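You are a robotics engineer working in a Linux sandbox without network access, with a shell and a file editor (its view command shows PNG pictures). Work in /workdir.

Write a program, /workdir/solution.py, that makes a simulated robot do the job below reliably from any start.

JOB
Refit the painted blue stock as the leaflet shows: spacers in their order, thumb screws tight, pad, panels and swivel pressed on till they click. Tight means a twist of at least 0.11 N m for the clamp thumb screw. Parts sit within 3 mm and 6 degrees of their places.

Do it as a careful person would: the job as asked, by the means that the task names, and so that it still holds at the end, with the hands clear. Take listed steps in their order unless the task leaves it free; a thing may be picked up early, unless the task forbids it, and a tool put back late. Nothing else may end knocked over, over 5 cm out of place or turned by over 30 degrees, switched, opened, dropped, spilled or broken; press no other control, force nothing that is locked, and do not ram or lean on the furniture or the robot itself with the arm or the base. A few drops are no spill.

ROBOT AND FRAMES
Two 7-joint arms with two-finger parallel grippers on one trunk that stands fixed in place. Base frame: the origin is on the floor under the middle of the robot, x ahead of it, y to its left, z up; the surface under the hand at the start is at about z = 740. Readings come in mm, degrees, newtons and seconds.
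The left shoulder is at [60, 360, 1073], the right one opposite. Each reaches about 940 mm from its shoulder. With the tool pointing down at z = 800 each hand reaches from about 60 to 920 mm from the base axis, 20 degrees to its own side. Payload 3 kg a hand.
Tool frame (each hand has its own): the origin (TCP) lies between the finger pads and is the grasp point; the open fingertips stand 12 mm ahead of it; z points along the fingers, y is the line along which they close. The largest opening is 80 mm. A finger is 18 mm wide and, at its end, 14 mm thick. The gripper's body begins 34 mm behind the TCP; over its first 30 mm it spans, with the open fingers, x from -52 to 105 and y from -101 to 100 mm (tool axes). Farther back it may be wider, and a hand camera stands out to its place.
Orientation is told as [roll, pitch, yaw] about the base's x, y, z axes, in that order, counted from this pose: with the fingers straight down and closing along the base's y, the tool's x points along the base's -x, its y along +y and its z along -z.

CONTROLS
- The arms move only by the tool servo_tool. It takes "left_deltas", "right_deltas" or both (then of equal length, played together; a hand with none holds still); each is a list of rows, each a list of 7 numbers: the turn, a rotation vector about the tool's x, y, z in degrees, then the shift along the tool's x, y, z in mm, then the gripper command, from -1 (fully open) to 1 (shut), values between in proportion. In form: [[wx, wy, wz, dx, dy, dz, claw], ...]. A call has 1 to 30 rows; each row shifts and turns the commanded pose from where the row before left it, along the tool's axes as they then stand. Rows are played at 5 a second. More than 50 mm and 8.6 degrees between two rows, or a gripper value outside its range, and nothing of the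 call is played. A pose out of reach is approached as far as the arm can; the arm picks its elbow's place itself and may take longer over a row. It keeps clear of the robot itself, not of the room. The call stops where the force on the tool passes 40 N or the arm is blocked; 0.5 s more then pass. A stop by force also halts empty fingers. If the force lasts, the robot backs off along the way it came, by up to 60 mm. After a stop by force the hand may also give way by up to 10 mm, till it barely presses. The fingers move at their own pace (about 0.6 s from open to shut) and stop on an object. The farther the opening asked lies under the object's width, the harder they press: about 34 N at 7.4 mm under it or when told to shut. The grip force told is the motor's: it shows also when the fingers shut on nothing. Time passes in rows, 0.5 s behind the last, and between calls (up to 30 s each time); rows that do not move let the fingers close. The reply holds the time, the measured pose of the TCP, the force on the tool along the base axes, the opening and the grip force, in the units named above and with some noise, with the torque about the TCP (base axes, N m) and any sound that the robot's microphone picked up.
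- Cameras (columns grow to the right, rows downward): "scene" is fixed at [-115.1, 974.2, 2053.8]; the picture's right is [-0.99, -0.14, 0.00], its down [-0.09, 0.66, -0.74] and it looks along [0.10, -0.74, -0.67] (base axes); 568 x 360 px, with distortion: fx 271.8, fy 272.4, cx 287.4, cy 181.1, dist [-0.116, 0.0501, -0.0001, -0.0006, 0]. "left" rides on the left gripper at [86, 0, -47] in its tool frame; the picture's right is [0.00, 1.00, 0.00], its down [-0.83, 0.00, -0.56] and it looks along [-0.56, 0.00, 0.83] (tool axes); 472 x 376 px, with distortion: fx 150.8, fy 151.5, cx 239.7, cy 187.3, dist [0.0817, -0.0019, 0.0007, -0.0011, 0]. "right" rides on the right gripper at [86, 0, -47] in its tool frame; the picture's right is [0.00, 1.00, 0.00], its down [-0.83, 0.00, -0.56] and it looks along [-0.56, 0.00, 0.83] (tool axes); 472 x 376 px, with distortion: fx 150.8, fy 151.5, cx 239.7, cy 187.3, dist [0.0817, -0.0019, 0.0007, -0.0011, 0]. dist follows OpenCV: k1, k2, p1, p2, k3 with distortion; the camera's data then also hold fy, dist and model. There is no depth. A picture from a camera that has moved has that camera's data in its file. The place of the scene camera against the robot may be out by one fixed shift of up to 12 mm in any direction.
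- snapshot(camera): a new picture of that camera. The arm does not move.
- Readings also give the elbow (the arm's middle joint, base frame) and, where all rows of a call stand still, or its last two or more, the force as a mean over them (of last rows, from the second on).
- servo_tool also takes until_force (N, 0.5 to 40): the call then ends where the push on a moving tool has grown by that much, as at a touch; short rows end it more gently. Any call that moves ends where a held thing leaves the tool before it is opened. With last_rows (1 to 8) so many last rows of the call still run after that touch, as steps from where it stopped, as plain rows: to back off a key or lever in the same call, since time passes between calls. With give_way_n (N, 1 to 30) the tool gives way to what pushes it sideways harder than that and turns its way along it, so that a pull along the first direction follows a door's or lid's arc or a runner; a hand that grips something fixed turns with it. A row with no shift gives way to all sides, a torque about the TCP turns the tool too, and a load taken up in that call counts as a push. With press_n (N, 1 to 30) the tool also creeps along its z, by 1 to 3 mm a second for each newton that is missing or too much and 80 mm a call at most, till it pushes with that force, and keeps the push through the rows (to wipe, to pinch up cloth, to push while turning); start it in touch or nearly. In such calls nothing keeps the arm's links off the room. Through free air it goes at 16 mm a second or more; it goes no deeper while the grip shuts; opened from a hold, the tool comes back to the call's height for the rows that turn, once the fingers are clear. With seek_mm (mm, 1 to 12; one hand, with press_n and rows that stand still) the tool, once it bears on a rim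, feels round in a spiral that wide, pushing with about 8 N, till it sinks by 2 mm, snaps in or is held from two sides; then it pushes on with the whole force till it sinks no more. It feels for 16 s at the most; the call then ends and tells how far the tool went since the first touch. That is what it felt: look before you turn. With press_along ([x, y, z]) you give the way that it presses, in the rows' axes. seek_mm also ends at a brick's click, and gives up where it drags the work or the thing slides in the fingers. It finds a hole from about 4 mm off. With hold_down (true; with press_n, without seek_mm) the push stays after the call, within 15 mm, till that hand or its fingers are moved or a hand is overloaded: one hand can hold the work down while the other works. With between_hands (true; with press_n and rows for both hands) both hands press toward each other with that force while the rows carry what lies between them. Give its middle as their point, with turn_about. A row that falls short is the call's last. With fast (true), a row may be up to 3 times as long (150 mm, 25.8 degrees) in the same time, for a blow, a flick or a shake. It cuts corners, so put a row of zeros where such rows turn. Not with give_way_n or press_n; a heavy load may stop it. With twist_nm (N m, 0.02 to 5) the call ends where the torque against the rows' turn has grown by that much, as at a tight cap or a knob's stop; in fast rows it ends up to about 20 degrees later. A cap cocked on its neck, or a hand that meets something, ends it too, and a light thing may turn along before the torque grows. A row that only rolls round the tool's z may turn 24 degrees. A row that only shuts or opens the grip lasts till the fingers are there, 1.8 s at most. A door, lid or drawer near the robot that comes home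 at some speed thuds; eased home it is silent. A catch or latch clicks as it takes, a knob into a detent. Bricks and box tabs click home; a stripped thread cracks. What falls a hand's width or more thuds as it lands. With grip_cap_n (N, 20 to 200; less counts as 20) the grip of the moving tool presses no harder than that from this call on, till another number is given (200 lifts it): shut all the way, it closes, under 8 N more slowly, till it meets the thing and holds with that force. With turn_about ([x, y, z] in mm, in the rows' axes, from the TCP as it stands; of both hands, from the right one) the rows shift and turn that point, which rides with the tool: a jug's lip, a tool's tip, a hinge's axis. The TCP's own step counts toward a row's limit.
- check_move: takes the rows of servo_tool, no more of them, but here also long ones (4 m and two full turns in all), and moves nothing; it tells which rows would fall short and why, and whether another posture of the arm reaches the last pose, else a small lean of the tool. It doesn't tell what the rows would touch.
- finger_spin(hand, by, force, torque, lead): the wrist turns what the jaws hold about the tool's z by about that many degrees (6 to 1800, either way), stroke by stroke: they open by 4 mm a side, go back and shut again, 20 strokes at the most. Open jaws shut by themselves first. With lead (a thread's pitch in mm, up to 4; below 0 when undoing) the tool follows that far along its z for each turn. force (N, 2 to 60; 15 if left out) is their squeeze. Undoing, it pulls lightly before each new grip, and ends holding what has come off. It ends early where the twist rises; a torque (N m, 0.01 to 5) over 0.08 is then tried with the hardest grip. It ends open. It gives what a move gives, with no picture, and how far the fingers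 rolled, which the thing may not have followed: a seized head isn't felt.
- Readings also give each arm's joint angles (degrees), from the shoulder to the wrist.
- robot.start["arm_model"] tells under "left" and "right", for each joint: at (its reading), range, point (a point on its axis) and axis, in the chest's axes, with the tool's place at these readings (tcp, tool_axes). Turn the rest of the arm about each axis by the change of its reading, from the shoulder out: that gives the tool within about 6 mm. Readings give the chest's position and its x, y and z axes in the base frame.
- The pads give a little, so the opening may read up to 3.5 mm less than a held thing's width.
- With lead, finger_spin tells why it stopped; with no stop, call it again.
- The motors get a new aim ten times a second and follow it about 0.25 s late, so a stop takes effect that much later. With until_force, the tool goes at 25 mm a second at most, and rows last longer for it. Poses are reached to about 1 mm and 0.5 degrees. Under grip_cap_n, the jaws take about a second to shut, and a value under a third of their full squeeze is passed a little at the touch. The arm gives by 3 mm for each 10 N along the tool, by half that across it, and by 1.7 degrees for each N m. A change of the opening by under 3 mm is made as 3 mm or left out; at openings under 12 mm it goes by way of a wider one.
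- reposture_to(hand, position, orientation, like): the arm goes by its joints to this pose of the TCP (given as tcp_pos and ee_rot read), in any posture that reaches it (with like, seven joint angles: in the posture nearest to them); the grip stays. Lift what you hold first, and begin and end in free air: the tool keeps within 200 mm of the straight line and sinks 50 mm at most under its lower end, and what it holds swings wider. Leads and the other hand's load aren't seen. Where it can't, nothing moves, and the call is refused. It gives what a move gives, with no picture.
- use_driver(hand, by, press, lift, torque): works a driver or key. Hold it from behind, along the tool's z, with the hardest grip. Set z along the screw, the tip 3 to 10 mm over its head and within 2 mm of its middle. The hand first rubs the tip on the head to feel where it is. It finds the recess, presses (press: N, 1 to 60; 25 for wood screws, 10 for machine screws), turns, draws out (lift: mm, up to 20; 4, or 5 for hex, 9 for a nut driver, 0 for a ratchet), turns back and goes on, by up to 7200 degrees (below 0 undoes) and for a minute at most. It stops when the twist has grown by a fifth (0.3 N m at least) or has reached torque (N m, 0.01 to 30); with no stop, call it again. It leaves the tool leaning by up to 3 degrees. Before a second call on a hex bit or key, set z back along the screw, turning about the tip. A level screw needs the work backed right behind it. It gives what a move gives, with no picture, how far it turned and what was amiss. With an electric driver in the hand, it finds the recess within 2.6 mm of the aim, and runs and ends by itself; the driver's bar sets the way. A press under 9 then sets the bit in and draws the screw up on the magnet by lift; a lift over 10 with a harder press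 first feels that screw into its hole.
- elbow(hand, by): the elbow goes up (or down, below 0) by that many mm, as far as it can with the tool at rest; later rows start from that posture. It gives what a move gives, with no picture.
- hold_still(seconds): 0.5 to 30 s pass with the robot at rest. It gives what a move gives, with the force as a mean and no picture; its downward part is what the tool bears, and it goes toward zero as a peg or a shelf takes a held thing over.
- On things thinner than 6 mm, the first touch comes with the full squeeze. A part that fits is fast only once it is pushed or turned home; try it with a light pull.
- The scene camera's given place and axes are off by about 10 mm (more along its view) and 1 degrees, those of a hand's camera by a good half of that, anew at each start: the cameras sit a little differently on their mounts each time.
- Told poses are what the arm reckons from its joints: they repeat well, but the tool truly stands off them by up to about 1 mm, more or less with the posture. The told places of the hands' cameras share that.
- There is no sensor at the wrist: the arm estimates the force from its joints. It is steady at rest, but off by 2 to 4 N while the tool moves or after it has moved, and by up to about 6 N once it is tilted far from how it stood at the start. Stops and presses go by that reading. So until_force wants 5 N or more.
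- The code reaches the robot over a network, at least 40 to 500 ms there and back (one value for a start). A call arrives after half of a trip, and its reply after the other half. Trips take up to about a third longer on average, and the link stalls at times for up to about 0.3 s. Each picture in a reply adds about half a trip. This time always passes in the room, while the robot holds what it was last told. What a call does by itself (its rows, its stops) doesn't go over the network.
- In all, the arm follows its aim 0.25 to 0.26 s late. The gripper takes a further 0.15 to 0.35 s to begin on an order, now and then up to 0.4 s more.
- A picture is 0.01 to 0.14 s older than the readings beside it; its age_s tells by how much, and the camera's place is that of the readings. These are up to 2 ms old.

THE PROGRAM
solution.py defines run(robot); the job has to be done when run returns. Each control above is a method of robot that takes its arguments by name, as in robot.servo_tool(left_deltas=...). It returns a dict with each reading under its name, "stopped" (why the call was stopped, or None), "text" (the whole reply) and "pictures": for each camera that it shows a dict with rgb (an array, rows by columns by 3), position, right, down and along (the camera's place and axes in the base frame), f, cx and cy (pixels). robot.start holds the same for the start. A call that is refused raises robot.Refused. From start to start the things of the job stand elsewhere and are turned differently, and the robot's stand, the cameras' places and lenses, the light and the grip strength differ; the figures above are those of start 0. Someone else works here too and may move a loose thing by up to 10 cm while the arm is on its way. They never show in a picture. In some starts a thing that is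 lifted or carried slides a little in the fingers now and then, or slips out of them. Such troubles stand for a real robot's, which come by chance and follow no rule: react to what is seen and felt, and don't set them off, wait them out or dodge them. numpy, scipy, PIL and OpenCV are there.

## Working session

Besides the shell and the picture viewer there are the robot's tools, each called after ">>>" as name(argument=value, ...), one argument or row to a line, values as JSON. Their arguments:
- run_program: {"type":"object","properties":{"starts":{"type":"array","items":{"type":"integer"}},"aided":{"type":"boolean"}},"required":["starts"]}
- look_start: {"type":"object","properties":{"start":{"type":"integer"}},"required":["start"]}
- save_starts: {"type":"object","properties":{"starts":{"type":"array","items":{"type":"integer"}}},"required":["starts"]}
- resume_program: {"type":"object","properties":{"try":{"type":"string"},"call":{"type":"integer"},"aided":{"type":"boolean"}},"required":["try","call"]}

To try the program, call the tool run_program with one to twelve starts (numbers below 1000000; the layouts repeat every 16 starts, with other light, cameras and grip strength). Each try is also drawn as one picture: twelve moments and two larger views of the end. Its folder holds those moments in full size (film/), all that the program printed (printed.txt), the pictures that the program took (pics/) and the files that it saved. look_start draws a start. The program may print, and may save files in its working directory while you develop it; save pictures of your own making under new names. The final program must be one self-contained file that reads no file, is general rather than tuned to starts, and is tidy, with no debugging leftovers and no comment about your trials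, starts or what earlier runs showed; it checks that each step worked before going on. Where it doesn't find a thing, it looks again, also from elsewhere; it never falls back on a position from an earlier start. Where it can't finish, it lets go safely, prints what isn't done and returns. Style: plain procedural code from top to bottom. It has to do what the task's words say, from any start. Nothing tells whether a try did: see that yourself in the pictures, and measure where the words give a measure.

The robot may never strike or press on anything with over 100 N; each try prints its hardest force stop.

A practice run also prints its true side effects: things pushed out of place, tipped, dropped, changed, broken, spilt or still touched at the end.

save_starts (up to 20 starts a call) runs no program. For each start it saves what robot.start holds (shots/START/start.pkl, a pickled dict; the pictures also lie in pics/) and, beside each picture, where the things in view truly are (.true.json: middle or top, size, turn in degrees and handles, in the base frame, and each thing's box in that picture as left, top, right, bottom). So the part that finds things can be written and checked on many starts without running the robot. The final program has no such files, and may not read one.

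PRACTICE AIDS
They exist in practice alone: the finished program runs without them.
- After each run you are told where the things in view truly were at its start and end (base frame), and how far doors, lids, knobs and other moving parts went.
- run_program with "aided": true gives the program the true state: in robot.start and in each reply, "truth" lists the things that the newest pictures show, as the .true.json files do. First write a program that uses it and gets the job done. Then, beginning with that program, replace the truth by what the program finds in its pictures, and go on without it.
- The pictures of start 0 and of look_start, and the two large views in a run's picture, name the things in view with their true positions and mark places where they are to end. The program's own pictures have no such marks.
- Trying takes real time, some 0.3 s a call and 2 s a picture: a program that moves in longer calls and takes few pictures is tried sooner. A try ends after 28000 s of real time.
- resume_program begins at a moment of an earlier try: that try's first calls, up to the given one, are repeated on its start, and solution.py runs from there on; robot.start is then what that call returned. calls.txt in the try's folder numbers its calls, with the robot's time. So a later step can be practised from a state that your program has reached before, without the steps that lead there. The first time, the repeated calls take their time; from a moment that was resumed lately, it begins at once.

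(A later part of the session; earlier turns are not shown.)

```bash
cd /workdir && ls && wc -l src/* && cat mkall.sh opt.sh ed.py && cat dev/trace.py
```

```text
crop.py
dev
dg.py
ed.py
last.sh
lg.sh
mk.sh
mkall.sh
mont.py
opt.sh
pics
runs
shots
show_truth.py
solution.py
src
src_c7
src_c8
src_c9
src_v1
start0
v
   75 src/a_head.py
  151 src/b_motion.py
  175 src/c_vision.py
  162 src/d_shapes.py
  237 src/e_scene.py
  394 src/f_plan.py
  201 src/g_look.py
  147 src/h_handle.py
  250 src/i_seat.py
  116 src/j_run.py
 1908 total
#!/bin/sh
cd /workdir; cat src/[a-j]_*.py "$@" > solution.py; python3 -m pyflakes solution.py 2>/dev/null | head; python3 -c "import ast;ast.parse(open('solution.py').read())"
#!/bin/sh
# usage: opt.sh 'python lines'  -> builds traced solution with options
cd /workdir; ./mkall.sh dev/trace.py; python3 - "$1" <<'P'
import sys
s=open('/workdir/solution.py').read().replace('#OPT', sys.argv[1]); open('/workdir/solution.py','w').write(s)
P
import sys
def sub(f, a, b, n=1):
    f = f if '/' in f else [x for x in __import__('glob').glob('/workdir/src/%s_*.py' % f)][0]
    s = open(f).read()
    assert s.count(a) >= 1, ('missing', f, a)
    assert n == 0 or s.count(a) == n, ('count', s.count(a), f, a)
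    open(f, 'w').write(s.replace(a, b))
def fn(f, name, text):
    import re
    f = [x for x in __import__('glob').glob('/workdir/src/%s_*.py' % f)][0]
    s = open(f).read()
    m = re.search(r'^def %s\(.*?(?=^\S|\Z)' % name, s, re.S | re.M)
    m2 = re.search(r'^def %s\(.*?\n(?=\n\n\S|\Z)' % name, s, re.S | re.M)
    assert m2, name
    end = m2.end()
    if not text: end = min(len(s), end + 2)
    open(f, 'w').write(s[:m2.start()] + (text.strip('\n') + '\n' if text else '') + s[end:])


import pickle, time, traceback
np.set_printoptions(suppress=True, precision=1, linewidth=220)
DBG = dict(n=0, truth=[], t0=time.time(), calls=0)
LOG = open('log.txt', 'a')
def log(*a):
    print('%4d %5.0f' % (DBG['calls'], S['reply']['time_s']), *a, file=LOG); LOG.flush()
KEY = {'white spacer': 'white butt', 'grey spacer': 'grey butt', 'orange spacer': 'orange butt', 'recoil pad': 'recoil', 'cheek rest': 'cheek', SCREWS[0]: 'screw', SCREWS[1]: 'screw', 'carbon panel': 'carbon', 'rubber panel': 'rubber', 'swivel': 'swivel'}
def true_of(key, near):
    T = [t for t in DBG['truth'] if key in t['name']]
    return min(T, key=lambda t: np.linalg.norm(t['centre'] - near)) if T else None
def versus(name, pose):
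    P = PARTS[name]['points']; c = at(pose, (P.min(0) + P.max(0)) / 2); t = true_of(KEY[name], c)
    s = 'at %s yaw %.1f tilt %.1f' % (on_bench(pose[0]), heading(pose[1][:, 0]), np.degrees(np.arccos(np.clip(pose[1][2, 2], -1, 1))))
    return s + (' | err %s true yaw %s tilt %s' % (c - t['centre'], t['yaw'], t['tilt']) if t else '')
class Counting:
    def __init__(s, r): s.r = r; s.start = r.start; s.Refused = r.Refused
    def __getattr__(s, n):
        def f(**k):
            DBG['calls'] += 1; r = getattr(s.r, n)(**k)
            if r.get('truth') is not None and n == 'snapshot':
                t = r['truth']; DBG['truth'] = t['things'] if isinstance(t, dict) else t
            if SPY and n == 'servo_tool' and SPY[0] <= DBG['calls'] <= SPY[1]:
                q = s.r.snapshot(camera=SPY[2]); t = q['truth']; t = t['things'] if isinstance(t, dict) else t
                log('        spy', on_bench(r[SPY[2] + '_tcp_pos']), r[SPY[2] + '_ee_rot'], r[SPY[2] + '_grip_width'], r[SPY[2] + '_ft_force'], [(x['name'][:6], on_bench(x['centre']), x['yaw'], x['tilt']) for x in t if any(k in x['name'] for k in SPY[3:])])
            if SPY and DBG['calls'] > SPY[1]: raise SystemExit
            if n not in ('snapshot', 'check_move'):
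                for l in r['text'].split('\n'):
                    if l.startswith(('heard', 'fingers rolled')): log('     ', l)
                if r['stopped'] and 'changed by' not in r['stopped']: log('      STOP', r['stopped'][:150])
            elif n == 'check_move' and not r['text'].startswith('every'): log('      unreachable', r['text'][r['text'].find('fall short') + 10:][:110].replace('\n', ' '))
            return r
        return f
def wrapf(fn, after=None, before=None):
    orig = globals()[fn]
    def f(*a, **k):
        if before: before(*a, **k)
        r = orig(*a, **k)
        if after: after(r, *a, **k)
        return r
    globals()[fn] = f
def state(): return {k: v for k, v in S.items() if k != 'robot'}
def snap_after(v, hand):
    DBG['n'] += 1; v['id'] = DBG['n']
def bf(r, name, guesses, views):
    near = np.linalg.norm(eye(views[0])[0] - r[0][0]) < 200 and len(views) <= 3
    if near or r[1] > 0.1: log('   fit' if near else '   far', name, 'score %.2f' % r[1], versus(name, r[0]), 'pics', [v.get('id') for v in views][:1])
    if near: pickle.dump(dict(name=name, guesses=guesses, views=[slim(v) for v in views], S=state(), result=r, truth=DBG['truth']), open('fit%03d.pkl' % views[0]['id'], 'wb'))
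def slim(v): return dict(v, maps={}, rgb=np.round(v['rgb']).astype(np.uint8))
def stock_after(r, *a):
    t = true_of('butt stock', S['stock'][0])
    log('   stock', on_bench(S['stock'][0]), 'yaw %.1f' % heading(S['stock'][1][:, 0]), ('err %s yaw %s' % (S['stock'][0] - t['centre'], t['yaw'] + 90)) if t else '')
def inhand_before(hand): DBG['h0'] = S['held'][hand][1]
def inhand_after(r, hand):
    name, held = S['held'][hand][:2]
    if PARTS[name]['kind'] == 'plate': return
    log('   inhand', name, 'shift', held[0] - DBG['h0'][0], 'turn', angle_of(held[1] @ DBG['h0'][1].T), 'w', opening(hand), versus(name, chain(tool(hand), held)), 'pic', DBG['n'])
    pickle.dump(dict(name=name, views=[slim(DBG['view'])], before=DBG['h0'], S=state(), result=held, truth=DBG['truth']), open('hand%03d.pkl' % DBG['n'], 'wb'))
def gdesc(g, pose): 
    R = chain(pose, g['pose'])[1]
    return 'cost %.1f lean %s yaw %.0f at %s cant %s' % (g['cost'], lean_and_yaw(R)[0][:2], lean_and_yaw(R)[1], g['pose'][0], g['cant'])
wrapf('snap', lambda v, h: (snap_after(v, h), DBG.update(view=v)))
wrapf('best_fit', bf)
wrapf('refit_stock', stock_after)
wrapf('calibrate', lambda r, h: (log('calibrated', h, S['mount'][h], S['white'][h]), stock_after(r)))
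wrapf('look_in_hand', inhand_after, inhand_before)
wrapf('spot_leaflet', lambda r, v: (log('   leaflet', on_bench(r[0][0]), '%.1f score %.2f' % (heading(r[0][1][:, 0]), r[1])), pickle.dump(dict(views=[slim(x) for x in v], S=state()), open('survey%03d.pkl' % DBG['n'], 'wb'))))
wrapf('pick', lambda r, h, n, g: log('   picked w', opening(h)), lambda h, n, g: log('  pick', h, n, gdesc(g, S['poses'][n])))
wrapf('carry', None, lambda h, n, g, p: log('  carry', n, 'to', on_bench(p[0]), 'yaw %.0f' % heading(p[1][:, 1])))
wrapf('nudge', None, lambda h, n, s, by, a: log('  nudge', n, 'from', on_bench(s[0]), lean_and_yaw(s[1]), 'by', by))
wrapf('feel', lambda r, h, by, *a, **k: log('     feel', h, by, 'went %.1f' % r, 'at', on_bench(tool(h)[0]), 'F', force(h), 'stop' if S['reply']['stopped'] else ''))
wrapf('press', lambda r, h, w, n, **k: log('     press', h, n, 'at', on_bench(tool(h)[0]), 'F', force(h)))
wrapf('creep_both', lambda r, l, rr, *a: log('     creep', l, 'L', on_bench(tool('left')[0]), force('left'), 'R', on_bench(tool('right')[0]), force('right')))
wrapf('pinch', lambda r, p: log('     pinched L', on_bench(tool('left')[0]), force('left'), 'R', on_bench(tool('right')[0]), force('right')))
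wrapf('forget_missing', lambda r, v, n: r and log('   MISSING', [x for x in n if x not in S['poses']]))
def checkpoint(name):
    DBG['tries'] = DBG.get('tries', []) + [name]
    if DBG['tries'].count(name) > MAXTRY: raise SystemExit
    log('PART', name, 'real %.0f' % (time.time() - DBG['t0']))
    pickle.dump(state(), open('state%04d.pkl' % DBG['calls'], 'wb'))
wrapf('refit', lambda r, n: log('  home' if r else '  NOT HOME', n), checkpoint)
wrapf('withdraw', None, lambda: log('TROUBLE', traceback.format_exc().strip().split('\n')[-1], [f.name for f in traceback.extract_tb(__import__('sys').exc_info()[2])][1:]))
def move_after(r, hand, p, *a, **k):
    miss = tool(hand)[0] - np.asarray(p, float)
    if not r and np.linalg.norm(miss) > 2.5 and k.get('step', 45) != 0.5: log('      SHORT', hand, miss, 'at', tool(hand)[0], S['reply'][hand + '_ee_rot'], 'J', S['reply'][hand + '_joint angles'], 'F', force(hand))
wrapf('move', move_after)
wrapf('grip', lambda r, h, j: j == 0 and log('    shut on', r, 'miss', tool(h)[0] - S['aim'][h][0], 'F', force(h), 'J', S['reply'][h + '_joint angles']))
wrapf('survey', None, lambda: log('  survey'))
_run = run
RESUME = None
SPY = EXP = None
MAXTRY = 4
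def spy(hand, *keys):
    q = S['robot'].snapshot(camera=hand); r = S['reply']
    log('        spy', [(x['name'][:6], on_bench(x['centre']).tolist().__repr__() and np.round(on_bench(x['centre']), 1).tolist(), x['yaw'], x['tilt']) for x in DBG['truth'] if any(k in x['name'] for k in keys)])
#OPT
def run(robot):
    global prepare, ORDER, RESUME
    if isinstance(RESUME, list):
        RESUME = ['/workdir/runs/%s.pkl' % r for r in RESUME]
        RESUME = min(RESUME, key=lambda f: abs((lambda d: d.get('S', d))(pickle.load(open(f, 'rb')))['reply']['time_s'] - robot.start['time_s']))
    if RESUME:
        st = pickle.load(open(RESUME, 'rb')); DBG['calls'] = int(RESUME[-8:-4]) if 'state' in RESUME else 0
        if 'S' in st:
            st['S']['poses'][st['name']] = st['result'][0]; st = st['S']
        if EXP:
            S.update(st, robot=Counting(robot)); return EXP()
        def prepare():
            S.update(st); S.setdefault('failures', []); S.setdefault('stale', False); return True
        ORDER = [n for n in ORDER if n not in st['done']]
        if 'left_tcp_pos' not in robot.start: robot.start.update(st['reply'])
    _run(Counting(robot))
    log('END real %.0f' % (time.time() - DBG['t0']))
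    S['robot'].snapshot(camera='left'); st = true_of('butt stock', S['stock'][0])
    if st:
        for n in ORDER:
            P = PARTS[n]['points']; R = turn((st['yaw'] + 90) * Z); want = np.array(st['centre']) + R @ (vec(*PARTS[n]['seat']) + (P.min(0) + P.max(0)) / 2)
            t = true_of(KEY[n], want)
            if t: log('FINAL', n, t['centre'] - want, 'yaw', t['yaw'] - st['yaw'], 'tilt', t['tilt'])
```

```bash
cd /workdir && cat src/a_head* src/b_motion* src/c_vision*
```

```text
"""Refits the blue butt stock: spacers, pad, cheek rest, thumb screws, panels and swivel.

Lengths are in mm. A pose is a pair (position, rotation matrix). The bench frame has the axes of
the stock and its origin on the floor under the place where the stock is first found.
"""
import contextlib
import itertools
import math

import cv2
import numpy as np
from scipy.spatial import cKDTree
from scipy.spatial.transform import Rotation

X, Y, Z = np.eye(3)
DOWN = np.diag([-1.0, 1.0, -1.0])
HANDS = ("left", "right")
SIDE = {"left": 1.0, "right": -1.0}
S = {}


class Trouble(Exception):
    """A step did not work; it may be tried again."""


# ---------------------------------------------------------------- geometry

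def vec(*values):
    return np.array(values, float)


def unit(v):
    return v / np.linalg.norm(v)


def turn(vector):
    """Rotation matrix of a rotation vector given in degrees."""
    return Rotation.from_rotvec(np.radians(vector)).as_matrix()


def angle_of(R):
    return np.degrees(Rotation.from_matrix(R).as_rotvec())


def heading(v):
    return math.degrees(math.atan2(v[1], v[0]))


def wrap(angle):
    return (angle + 180.0) % 360.0 - 180.0


def upright(yaw=0.0, roll=0.0, pitch=0.0):
    """Tool pointing down with this yaw, then leant about the x and the y axis."""
    return turn(vec(roll, pitch, 0)) @ turn(yaw * Z) @ DOWN


def lean_and_yaw(R):
    """Splits a tool rotation into a lean (rotation vector) and a yaw."""
    axis = np.cross(-Z, R[:, 2])
    size = np.linalg.norm(axis)
    lean = axis / max(size, 1e-9) * math.degrees(math.atan2(size, -R[2, 2]))
    return lean, heading((turn(-lean) @ R @ DOWN)[:, 0])


def at(pose, points):
    return pose[0] + np.asarray(points, float) @ pose[1].T


def chain(a, b):
    return at(a, b[0]), a[1] @ b[1]


def inverse(pose):
    return -pose[1].T @ pose[0], pose[1].T


# ---------------------------------------------------------------- moving the arms

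STIFFNESS = 2.2


def call(name, **arguments):
    S["reply"] = getattr(S["robot"], name)(**arguments)
    S["clicks"] += any(line.startswith("heard") and ("snap" in line or "click" in line)
                       for line in S["reply"]["text"].split("\n"))
    return S["reply"]


def tool(hand):
    reply = S["reply"]
    R = Rotation.from_euler("xyz", reply[hand + "_ee_rot"], degrees=True).as_matrix()
    return np.array(reply[hand + "_tcp_pos"], float), R @ DOWN


def force(hand):
    return np.array(S["reply"][hand + "_ft_force"], float)


def opening(hand):
    return S["reply"][hand + "_grip_width"]


def other(hand):
    return HANDS[hand == "left"]


def take_pose_as_aim(hand):
    S["command"][hand] = S["aim"][hand] = tool(hand)


def row(hand, spin=(0, 0, 0), shift=(0, 0, 0)):
    return [*map(float, spin), *map(float, shift), float(np.clip(1 - S["jaws"][hand] / 40, -1, 1))]


def rows_between(hand, start, end, step, spin=8.0):
    whole = angle_of(start[1].T @ end[1])
    count = max(1, math.ceil(max(np.linalg.norm(end[0] - start[0]) / step, np.linalg.norm(whole) / spin)))
    shift = (end[0] - start[0]) / count
    return [row(hand, whole / count, (start[1] @ turn(whole * i / count)).T @ shift) for i in range(count)]


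def move(hand, p, R=None, jaws=None, step=45.0, guard=None, rest=0, via=()):
    """Moves along straight lines; with guard it ends at a touch. Returns whether it was stopped."""
    start = S["command"][hand]
    p = np.asarray(p, float)
    R = S["aim"][hand][1] if R is None else R
    if jaws is not None:
        S["jaws"][hand] = jaws
    poses = [start, *via, (p, R)]
    rows = [r for a, b in zip(poses, poses[1:]) for r in rows_between(hand, a, b, step)] + [row(hand)] * rest
    extra = {"until_force": guard} if guard else {}
    for first in range(0, len(rows), 30):
        stopped = call("servo_tool", **{hand + "_deltas": rows[first:first + 30]}, **extra)["stopped"]
        if stopped:
            break
    now = tool(hand)
    if stopped:
        way = p - start[0]
        gentle = guard and "changed by" in stopped and not via and np.linalg.norm(angle_of(start[1].T @ R)) < 1.5
        reached = start[0] + way * ((now[0] - start[0]) @ way) / max(way @ way, 1e-9)
        S["command"][hand] = (reached, R) if gentle else now
        S["aim"][hand] = (S["command"][hand][0], R if gentle else now[1])
        return True
    miss, twist = now[0] - p, angle_of(R.T @ now[1])
    far = np.linalg.norm(miss) > 1.5 or np.linalg.norm(twist) > 1.5
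    share = 1.0 if far else 0.5
    S["command"][hand] = (p + share * miss, R @ turn(share * twist))
    S["aim"][hand] = (p, R)
    return False


def shift(hand, by, **options):
    return move(hand, S["aim"][hand][0] + by, **options)


def settle(hand, p, R=None, **options):
    """Moves, then corrects the small miss that is left. Returns whether it was stopped."""
    stopped = move(hand, p, R, **options)
    for _ in range(4):
        now = tool(hand)
        twist = np.linalg.norm(angle_of(S["aim"][hand][1].T @ now[1]))
        if stopped or (np.abs(now[0] - p).max() < 0.45 and twist < 0.35):
            break
        stopped = move(hand, p, guard=options.get("guard"))
    return stopped


def feel(hand, by, limit=5.0, step=1.5):
    """Creeps on until a touch; the aim then lies where the tool has got to. Returns how far that is."""
    start, R = S["aim"][hand]
    shift(hand, by, step=step, guard=limit)
    went = (tool(hand)[0] - start) @ unit(by)
    S["aim"][hand] = (start + went * unit(by), R)
    return went


def press(hand, way, newtons, **options):
    R = S["aim"][hand][1]
    call("servo_tool", **{hand + "_deltas": [row(hand)] * 3}, press_n=newtons,
         press_along=[float(v) for v in R.T @ way], **options)
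    S["aim"][hand] = (tool(hand)[0], R)
    S["command"][hand] = (tool(hand)[0] + way * newtons / STIFFNESS, R)


def shift_both(left, right, step=3.0):
    count = max(1, math.ceil(max(np.linalg.norm(left), np.linalg.norm(right)) / step))
    rows = {}
    for hand, by in zip(HANDS, (left, right)):
        p, R = S["command"][hand]
        rows[hand + "_deltas"] = [row(hand, shift=R.T @ by / count)] * count + [row(hand)] * 2
        S["command"][hand] = S["aim"][hand] = (p + by, R)
    if call("servo_tool", **rows)["stopped"]:
        raise Trouble("the two hands were stopped")


def both_places():
    return np.array([tool(hand)[0] for hand in HANDS])


def both_forces():
    return np.array([force(hand) for hand in HANDS])


def settle_both(goals, across):
    """Brings both hands to their goals and leaves their squeeze, along across, as it is."""
    for attempt in range(5):
        misses = goals - both_places()
        misses += np.outer((misses @ across).mean() - misses @ across, across)
        if attempt and np.abs(misses).max() < 0.45:
            break
        shift_both(*misses)


def grip(hand, jaws):
    S["jaws"][hand] = jaws
    call("servo_tool", **{hand + "_deltas": [row(hand)]})
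    return opening(hand)


def check_grip(hand):
    if hand in S["held"]:
        name, _, width, _ = S["held"][hand]
        if "left the tool" in (S["reply"]["stopped"] or "") or abs(opening(hand) - width) > 3:
            S["held"][hand][2] = math.inf
            raise Trouble("the %s has slipped" % name)


# ---------------------------------------------------------------- pictures and silhouette fitting

def view_of(picture, camera, **more):
    """Bundles a picture with what is needed to project into it."""
    u, _, vt = np.linalg.svd(np.array([picture["right"], picture["down"], picture["along"]], float).T)
    return dict(camera=camera, told=(np.array(picture["position"], float), u @ vt), maps={},
                rgb=cv2.GaussianBlur(np.asarray(picture["rgb"], np.float32), (0, 0), 0.6), dist=picture["dist"],
                f=vec(picture["f"], picture["fy"]), middle=vec(picture["cx"], picture["cy"]), **more)


def snap(hand):
    picture = S["robot"].snapshot(camera=hand)["pictures"][hand]
    return view_of(picture, hand, tool=tool(hand), jaws=opening(hand))


def eye(view, change=0.0):
    """Pose of the camera with the correction of its mount."""
    mount = S["mount"][view["camera"]] + change
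    return chain(view["told"], (mount[:3], turn(mount[3:])))


def pixels(view, local):
    """Pixel places of points given in the camera's axes."""
    flat = local[..., :2] / np.maximum(local[..., 2:], 1.0)
    x, y = flat[..., 0], flat[..., 1]
    k1, k2, p1, p2 = view["dist"][:4]
    r2 = np.minimum(x * x + y * y, 6.0)
    gain = 1 + k1 * r2 + k2 * r2 * r2
    bent = [x * gain + 2 * p1 * x * y + p2 * (r2 + 2 * x * x), y * gain + p1 * (r2 + 2 * y * y) + 2 * p2 * x * y]
    return np.stack(bent, -1) * view["f"] + view["middle"]


def project(view, points):
    return pixels(view, at(inverse(eye(view)), points))


def sample(image, uv, outside=0.0):
    uv = np.clip(uv, -50, 2000).astype(np.float32).reshape(-1, uv.shape[-2], 2)
    return cv2.remap(image, uv, None, cv2.INTER_LINEAR, borderValue=outside)


def tint(view, mixes):
    """One-channel picture in which a thing of this colour is bright."""
    if mixes not in view["maps"]:
        colours, table = view["rgb"] / S["white"][view["camera"]], np.array(mixes)
        view["maps"][mixes] = (colours @ table[:, :3].T + table[:, 3]).min(2).astype(np.float32)
    return view["maps"][mixes]


def along_edges(view, corners, seen_from, spacing=3.0):
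    """Evenly spaced points on a closed polygon, with the edge that each lies on."""
    following = np.roll(corners, -1, 0)
    uv = np.clip(pixels(view, at(seen_from, corners)), -300, 800)
    ends = np.concatenate([[0], np.cumsum(np.linalg.norm(np.roll(uv, -1, 0) - uv, axis=1))])
    steps = np.linspace(0, ends[-1], max(8, int(ends[-1] / spacing)), endpoint=False)
    edge = np.clip(np.searchsorted(ends, steps, "right") - 1, 0, len(corners) - 1)
    share = (steps - ends[edge]) / np.maximum(np.diff(ends)[edge], 1e-9)
    way = following[edge] - corners[edge]
    return corners[edge] + share[:, None] * way, way


def hull_of(view, piece, seen_from):
    """Points on the silhouette of a convex piece, with their edge directions."""
    local = at(seen_from, piece)
    flat = local[:, :2] / np.maximum(local[:, 2:], 1.0)
    order = cv2.convexHull(flat.astype(np.float32), returnPoints=False)[:, 0]
    return along_edges(view, piece[order], seen_from)


def paint(view, mask, pieces, pose):
    seen_from = chain(inverse(eye(view)), pose)
    for piece in pieces:
        if at(seen_from, piece)[:, 2].max() > 5:
            uv = pixels(view, at(seen_from, hull_of(view, piece, seen_from)[0]))
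            cv2.fillPoly(mask, [np.round(np.clip(uv, -3000, 3000) * 8).astype(np.int32)], 1, shift=3)
    return mask


def covered(view, things=()):
    """Mask of what the hand's own fingers and the given (shape, pose) pairs hide."""
    if "fingers" not in view["maps"]:
        mask = np.zeros(view["rgb"].shape[:2], np.uint8)
        if "tool" in view:
            paint(view, mask, finger_pieces(view["jaws"]), view["tool"])
            mask[GRIPPER_ROW:] = 1
        view["maps"]["fingers"] = mask
    mask = view["maps"]["fingers"].copy()
    for shape, pose in things:
        paint(view, mask, shape["pieces"], pose)
    return cv2.dilate(mask, np.ones((5, 5), np.uint8))


def contour(view, shape, pose, hidden):
    """Visible silhouette points in the shape's axes, their pixels and their outward normals."""
    seen_from = chain(inverse(eye(view)), pose)
    own = np.zeros_like(hidden)
    if "outline" in shape:
        points, ways = along_edges(view, shape["outline"], seen_from)
        sight = points - inverse(seen_from)[0]
        sight /= np.linalg.norm(sight, axis=1, keepdims=True)
        facing_away = (np.cross(Z, ways) * sight).sum(1) / np.linalg.norm(ways, axis=1) > 0.03
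        points, ways = points[facing_away], ways[facing_away]
    else:
        points, ways = map(np.concatenate, zip(*(hull_of(view, piece, seen_from) for piece in shape["pieces"])))
        paint(view, own, shape["pieces"], pose)
    local = at(seen_from, points)
    uv = pixels(view, local)
    tangent = pixels(view, at(seen_from, points + 0.01 * ways)) - uv
    normal = tangent[:, ::-1] * vec(1, -1) / np.maximum(np.linalg.norm(tangent, axis=1, keepdims=True), 1e-9)
    if not len(uv):
        return points, uv, normal
    free = (sample(hidden, uv + 2 * normal, 1)[0] + sample(hidden, uv - 2 * normal, 1)[0] == 0) & (local[:, 2] > 15)
    free &= sample(own, uv + 2 * normal)[0] == 0
    return points[free], uv[free], normal[free]


def find_edges(image, uv, normal, reach):
    """Offset and strength of the steepest fall of brightness along each normal."""
    steps = np.arange(-math.ceil(2 * reach) - 3, math.ceil(2 * reach) + 4) * 0.5
    line = uv[:, None] + steps[:, None] * normal[:, None]
    side = normal[:, None, ::-1] * vec(1, -1)
    profile = sum(sample(image, line + k * side, np.nan) for k in (-1, 0, 1)) / 3
    fall = np.nan_to_num(profile[:, :-4] - profile[:, 4:])
    steps, inner = steps[3:-3], fall[:, 1:-1]
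    peak = (inner >= fall[:, :-2]) & (inner > fall[:, 2:])
    best = np.argmax(inner * peak * np.exp(-0.5 * (steps / reach) ** 2), axis=1)
    rows = np.arange(len(uv))
    before, top, after = (fall[rows, best + k] for k in range(3))
    fine = 0.25 * (before - after) / np.minimum(before - 2 * top + after, -1e-6)
    return steps[best] + np.clip(fine, -0.5, 0.5), np.maximum(top, 0) * peak[rows, best]


def nudged(pose, change):
    return pose[0] + change[:3], turn(change[3:6]) @ pose[1]


def fit(shape, pose, views, masks, play, reaches=(6, 4, 2.5, 1.5, 1.5), mount_play=0.0):
    """Moves a shape until its silhouette lies on the edges in the views.

    play holds the expected errors of the pose (shift, then turn, along the base axes); with
    mount_play the camera's mount is corrected as well. Returns the pose and the share of the
    silhouette that found an edge.
    """
    play = np.concatenate([play, [0.3], mount_play * vec(1, 1, 1, 0.12, 0.12, 0.12)])
    loose = np.flatnonzero(play)
    total, support = np.zeros(13), 0.0
    for reach in reaches:
        slopes, misses, weights = [], [], []
        for view, mask in zip(views, masks):
            points, uv, normal = contour(view, shape, pose, mask)
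            if len(points) < 4:
                continue
            offset, strength = find_edges(tint(view, shape["tint"]), uv, normal, reach)
            local = at(inverse(eye(view)), at(pose, points))
            slope = np.stack([((pixels(view, local + 0.05 * axis) - uv) * normal).sum(1) for axis in (X, Y, Z)], 1) / 0.05
            world = slope @ eye(view)[1].T
            slopes.append(np.hstack([world, np.radians(np.cross(points @ pose[1].T, world)), np.ones((len(uv), 1)),
                                     -slope, np.radians(np.cross(slope, local))]))
            misses.append(offset - total[6])
            weights.append(np.clip(strength / shape["contrast"], 0, 1) ** 2)
        if not slopes:
            return pose, 0.0
        slopes, misses, weights = np.vstack(slopes)[:, loose], np.concatenate(misses), np.concatenate(weights)
        change = np.zeros(13)
        for scale in (reach, reach / 2, reach / 4, reach / 4):
            trust = weights / (1 + ((misses - slopes @ change[loose]) / scale) ** 2)
            normal_matrix = slopes.T @ (slopes * trust[:, None]) + np.diag(play[loose] ** -2.0)
            change[loose] = np.linalg.solve(normal_matrix, slopes.T @ (trust * misses) - total[loose] / play[loose] ** 2)
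        pose, total = nudged(pose, change), total + change
        if mount_play:
            S["mount"][views[0]["camera"]] = S["mount"][views[0]["camera"]] + change[7:]
        support = np.mean(np.sqrt(weights) * np.exp(-0.5 * ((misses - slopes @ change[loose]) / 0.7) ** 2))
    return pose, support
```

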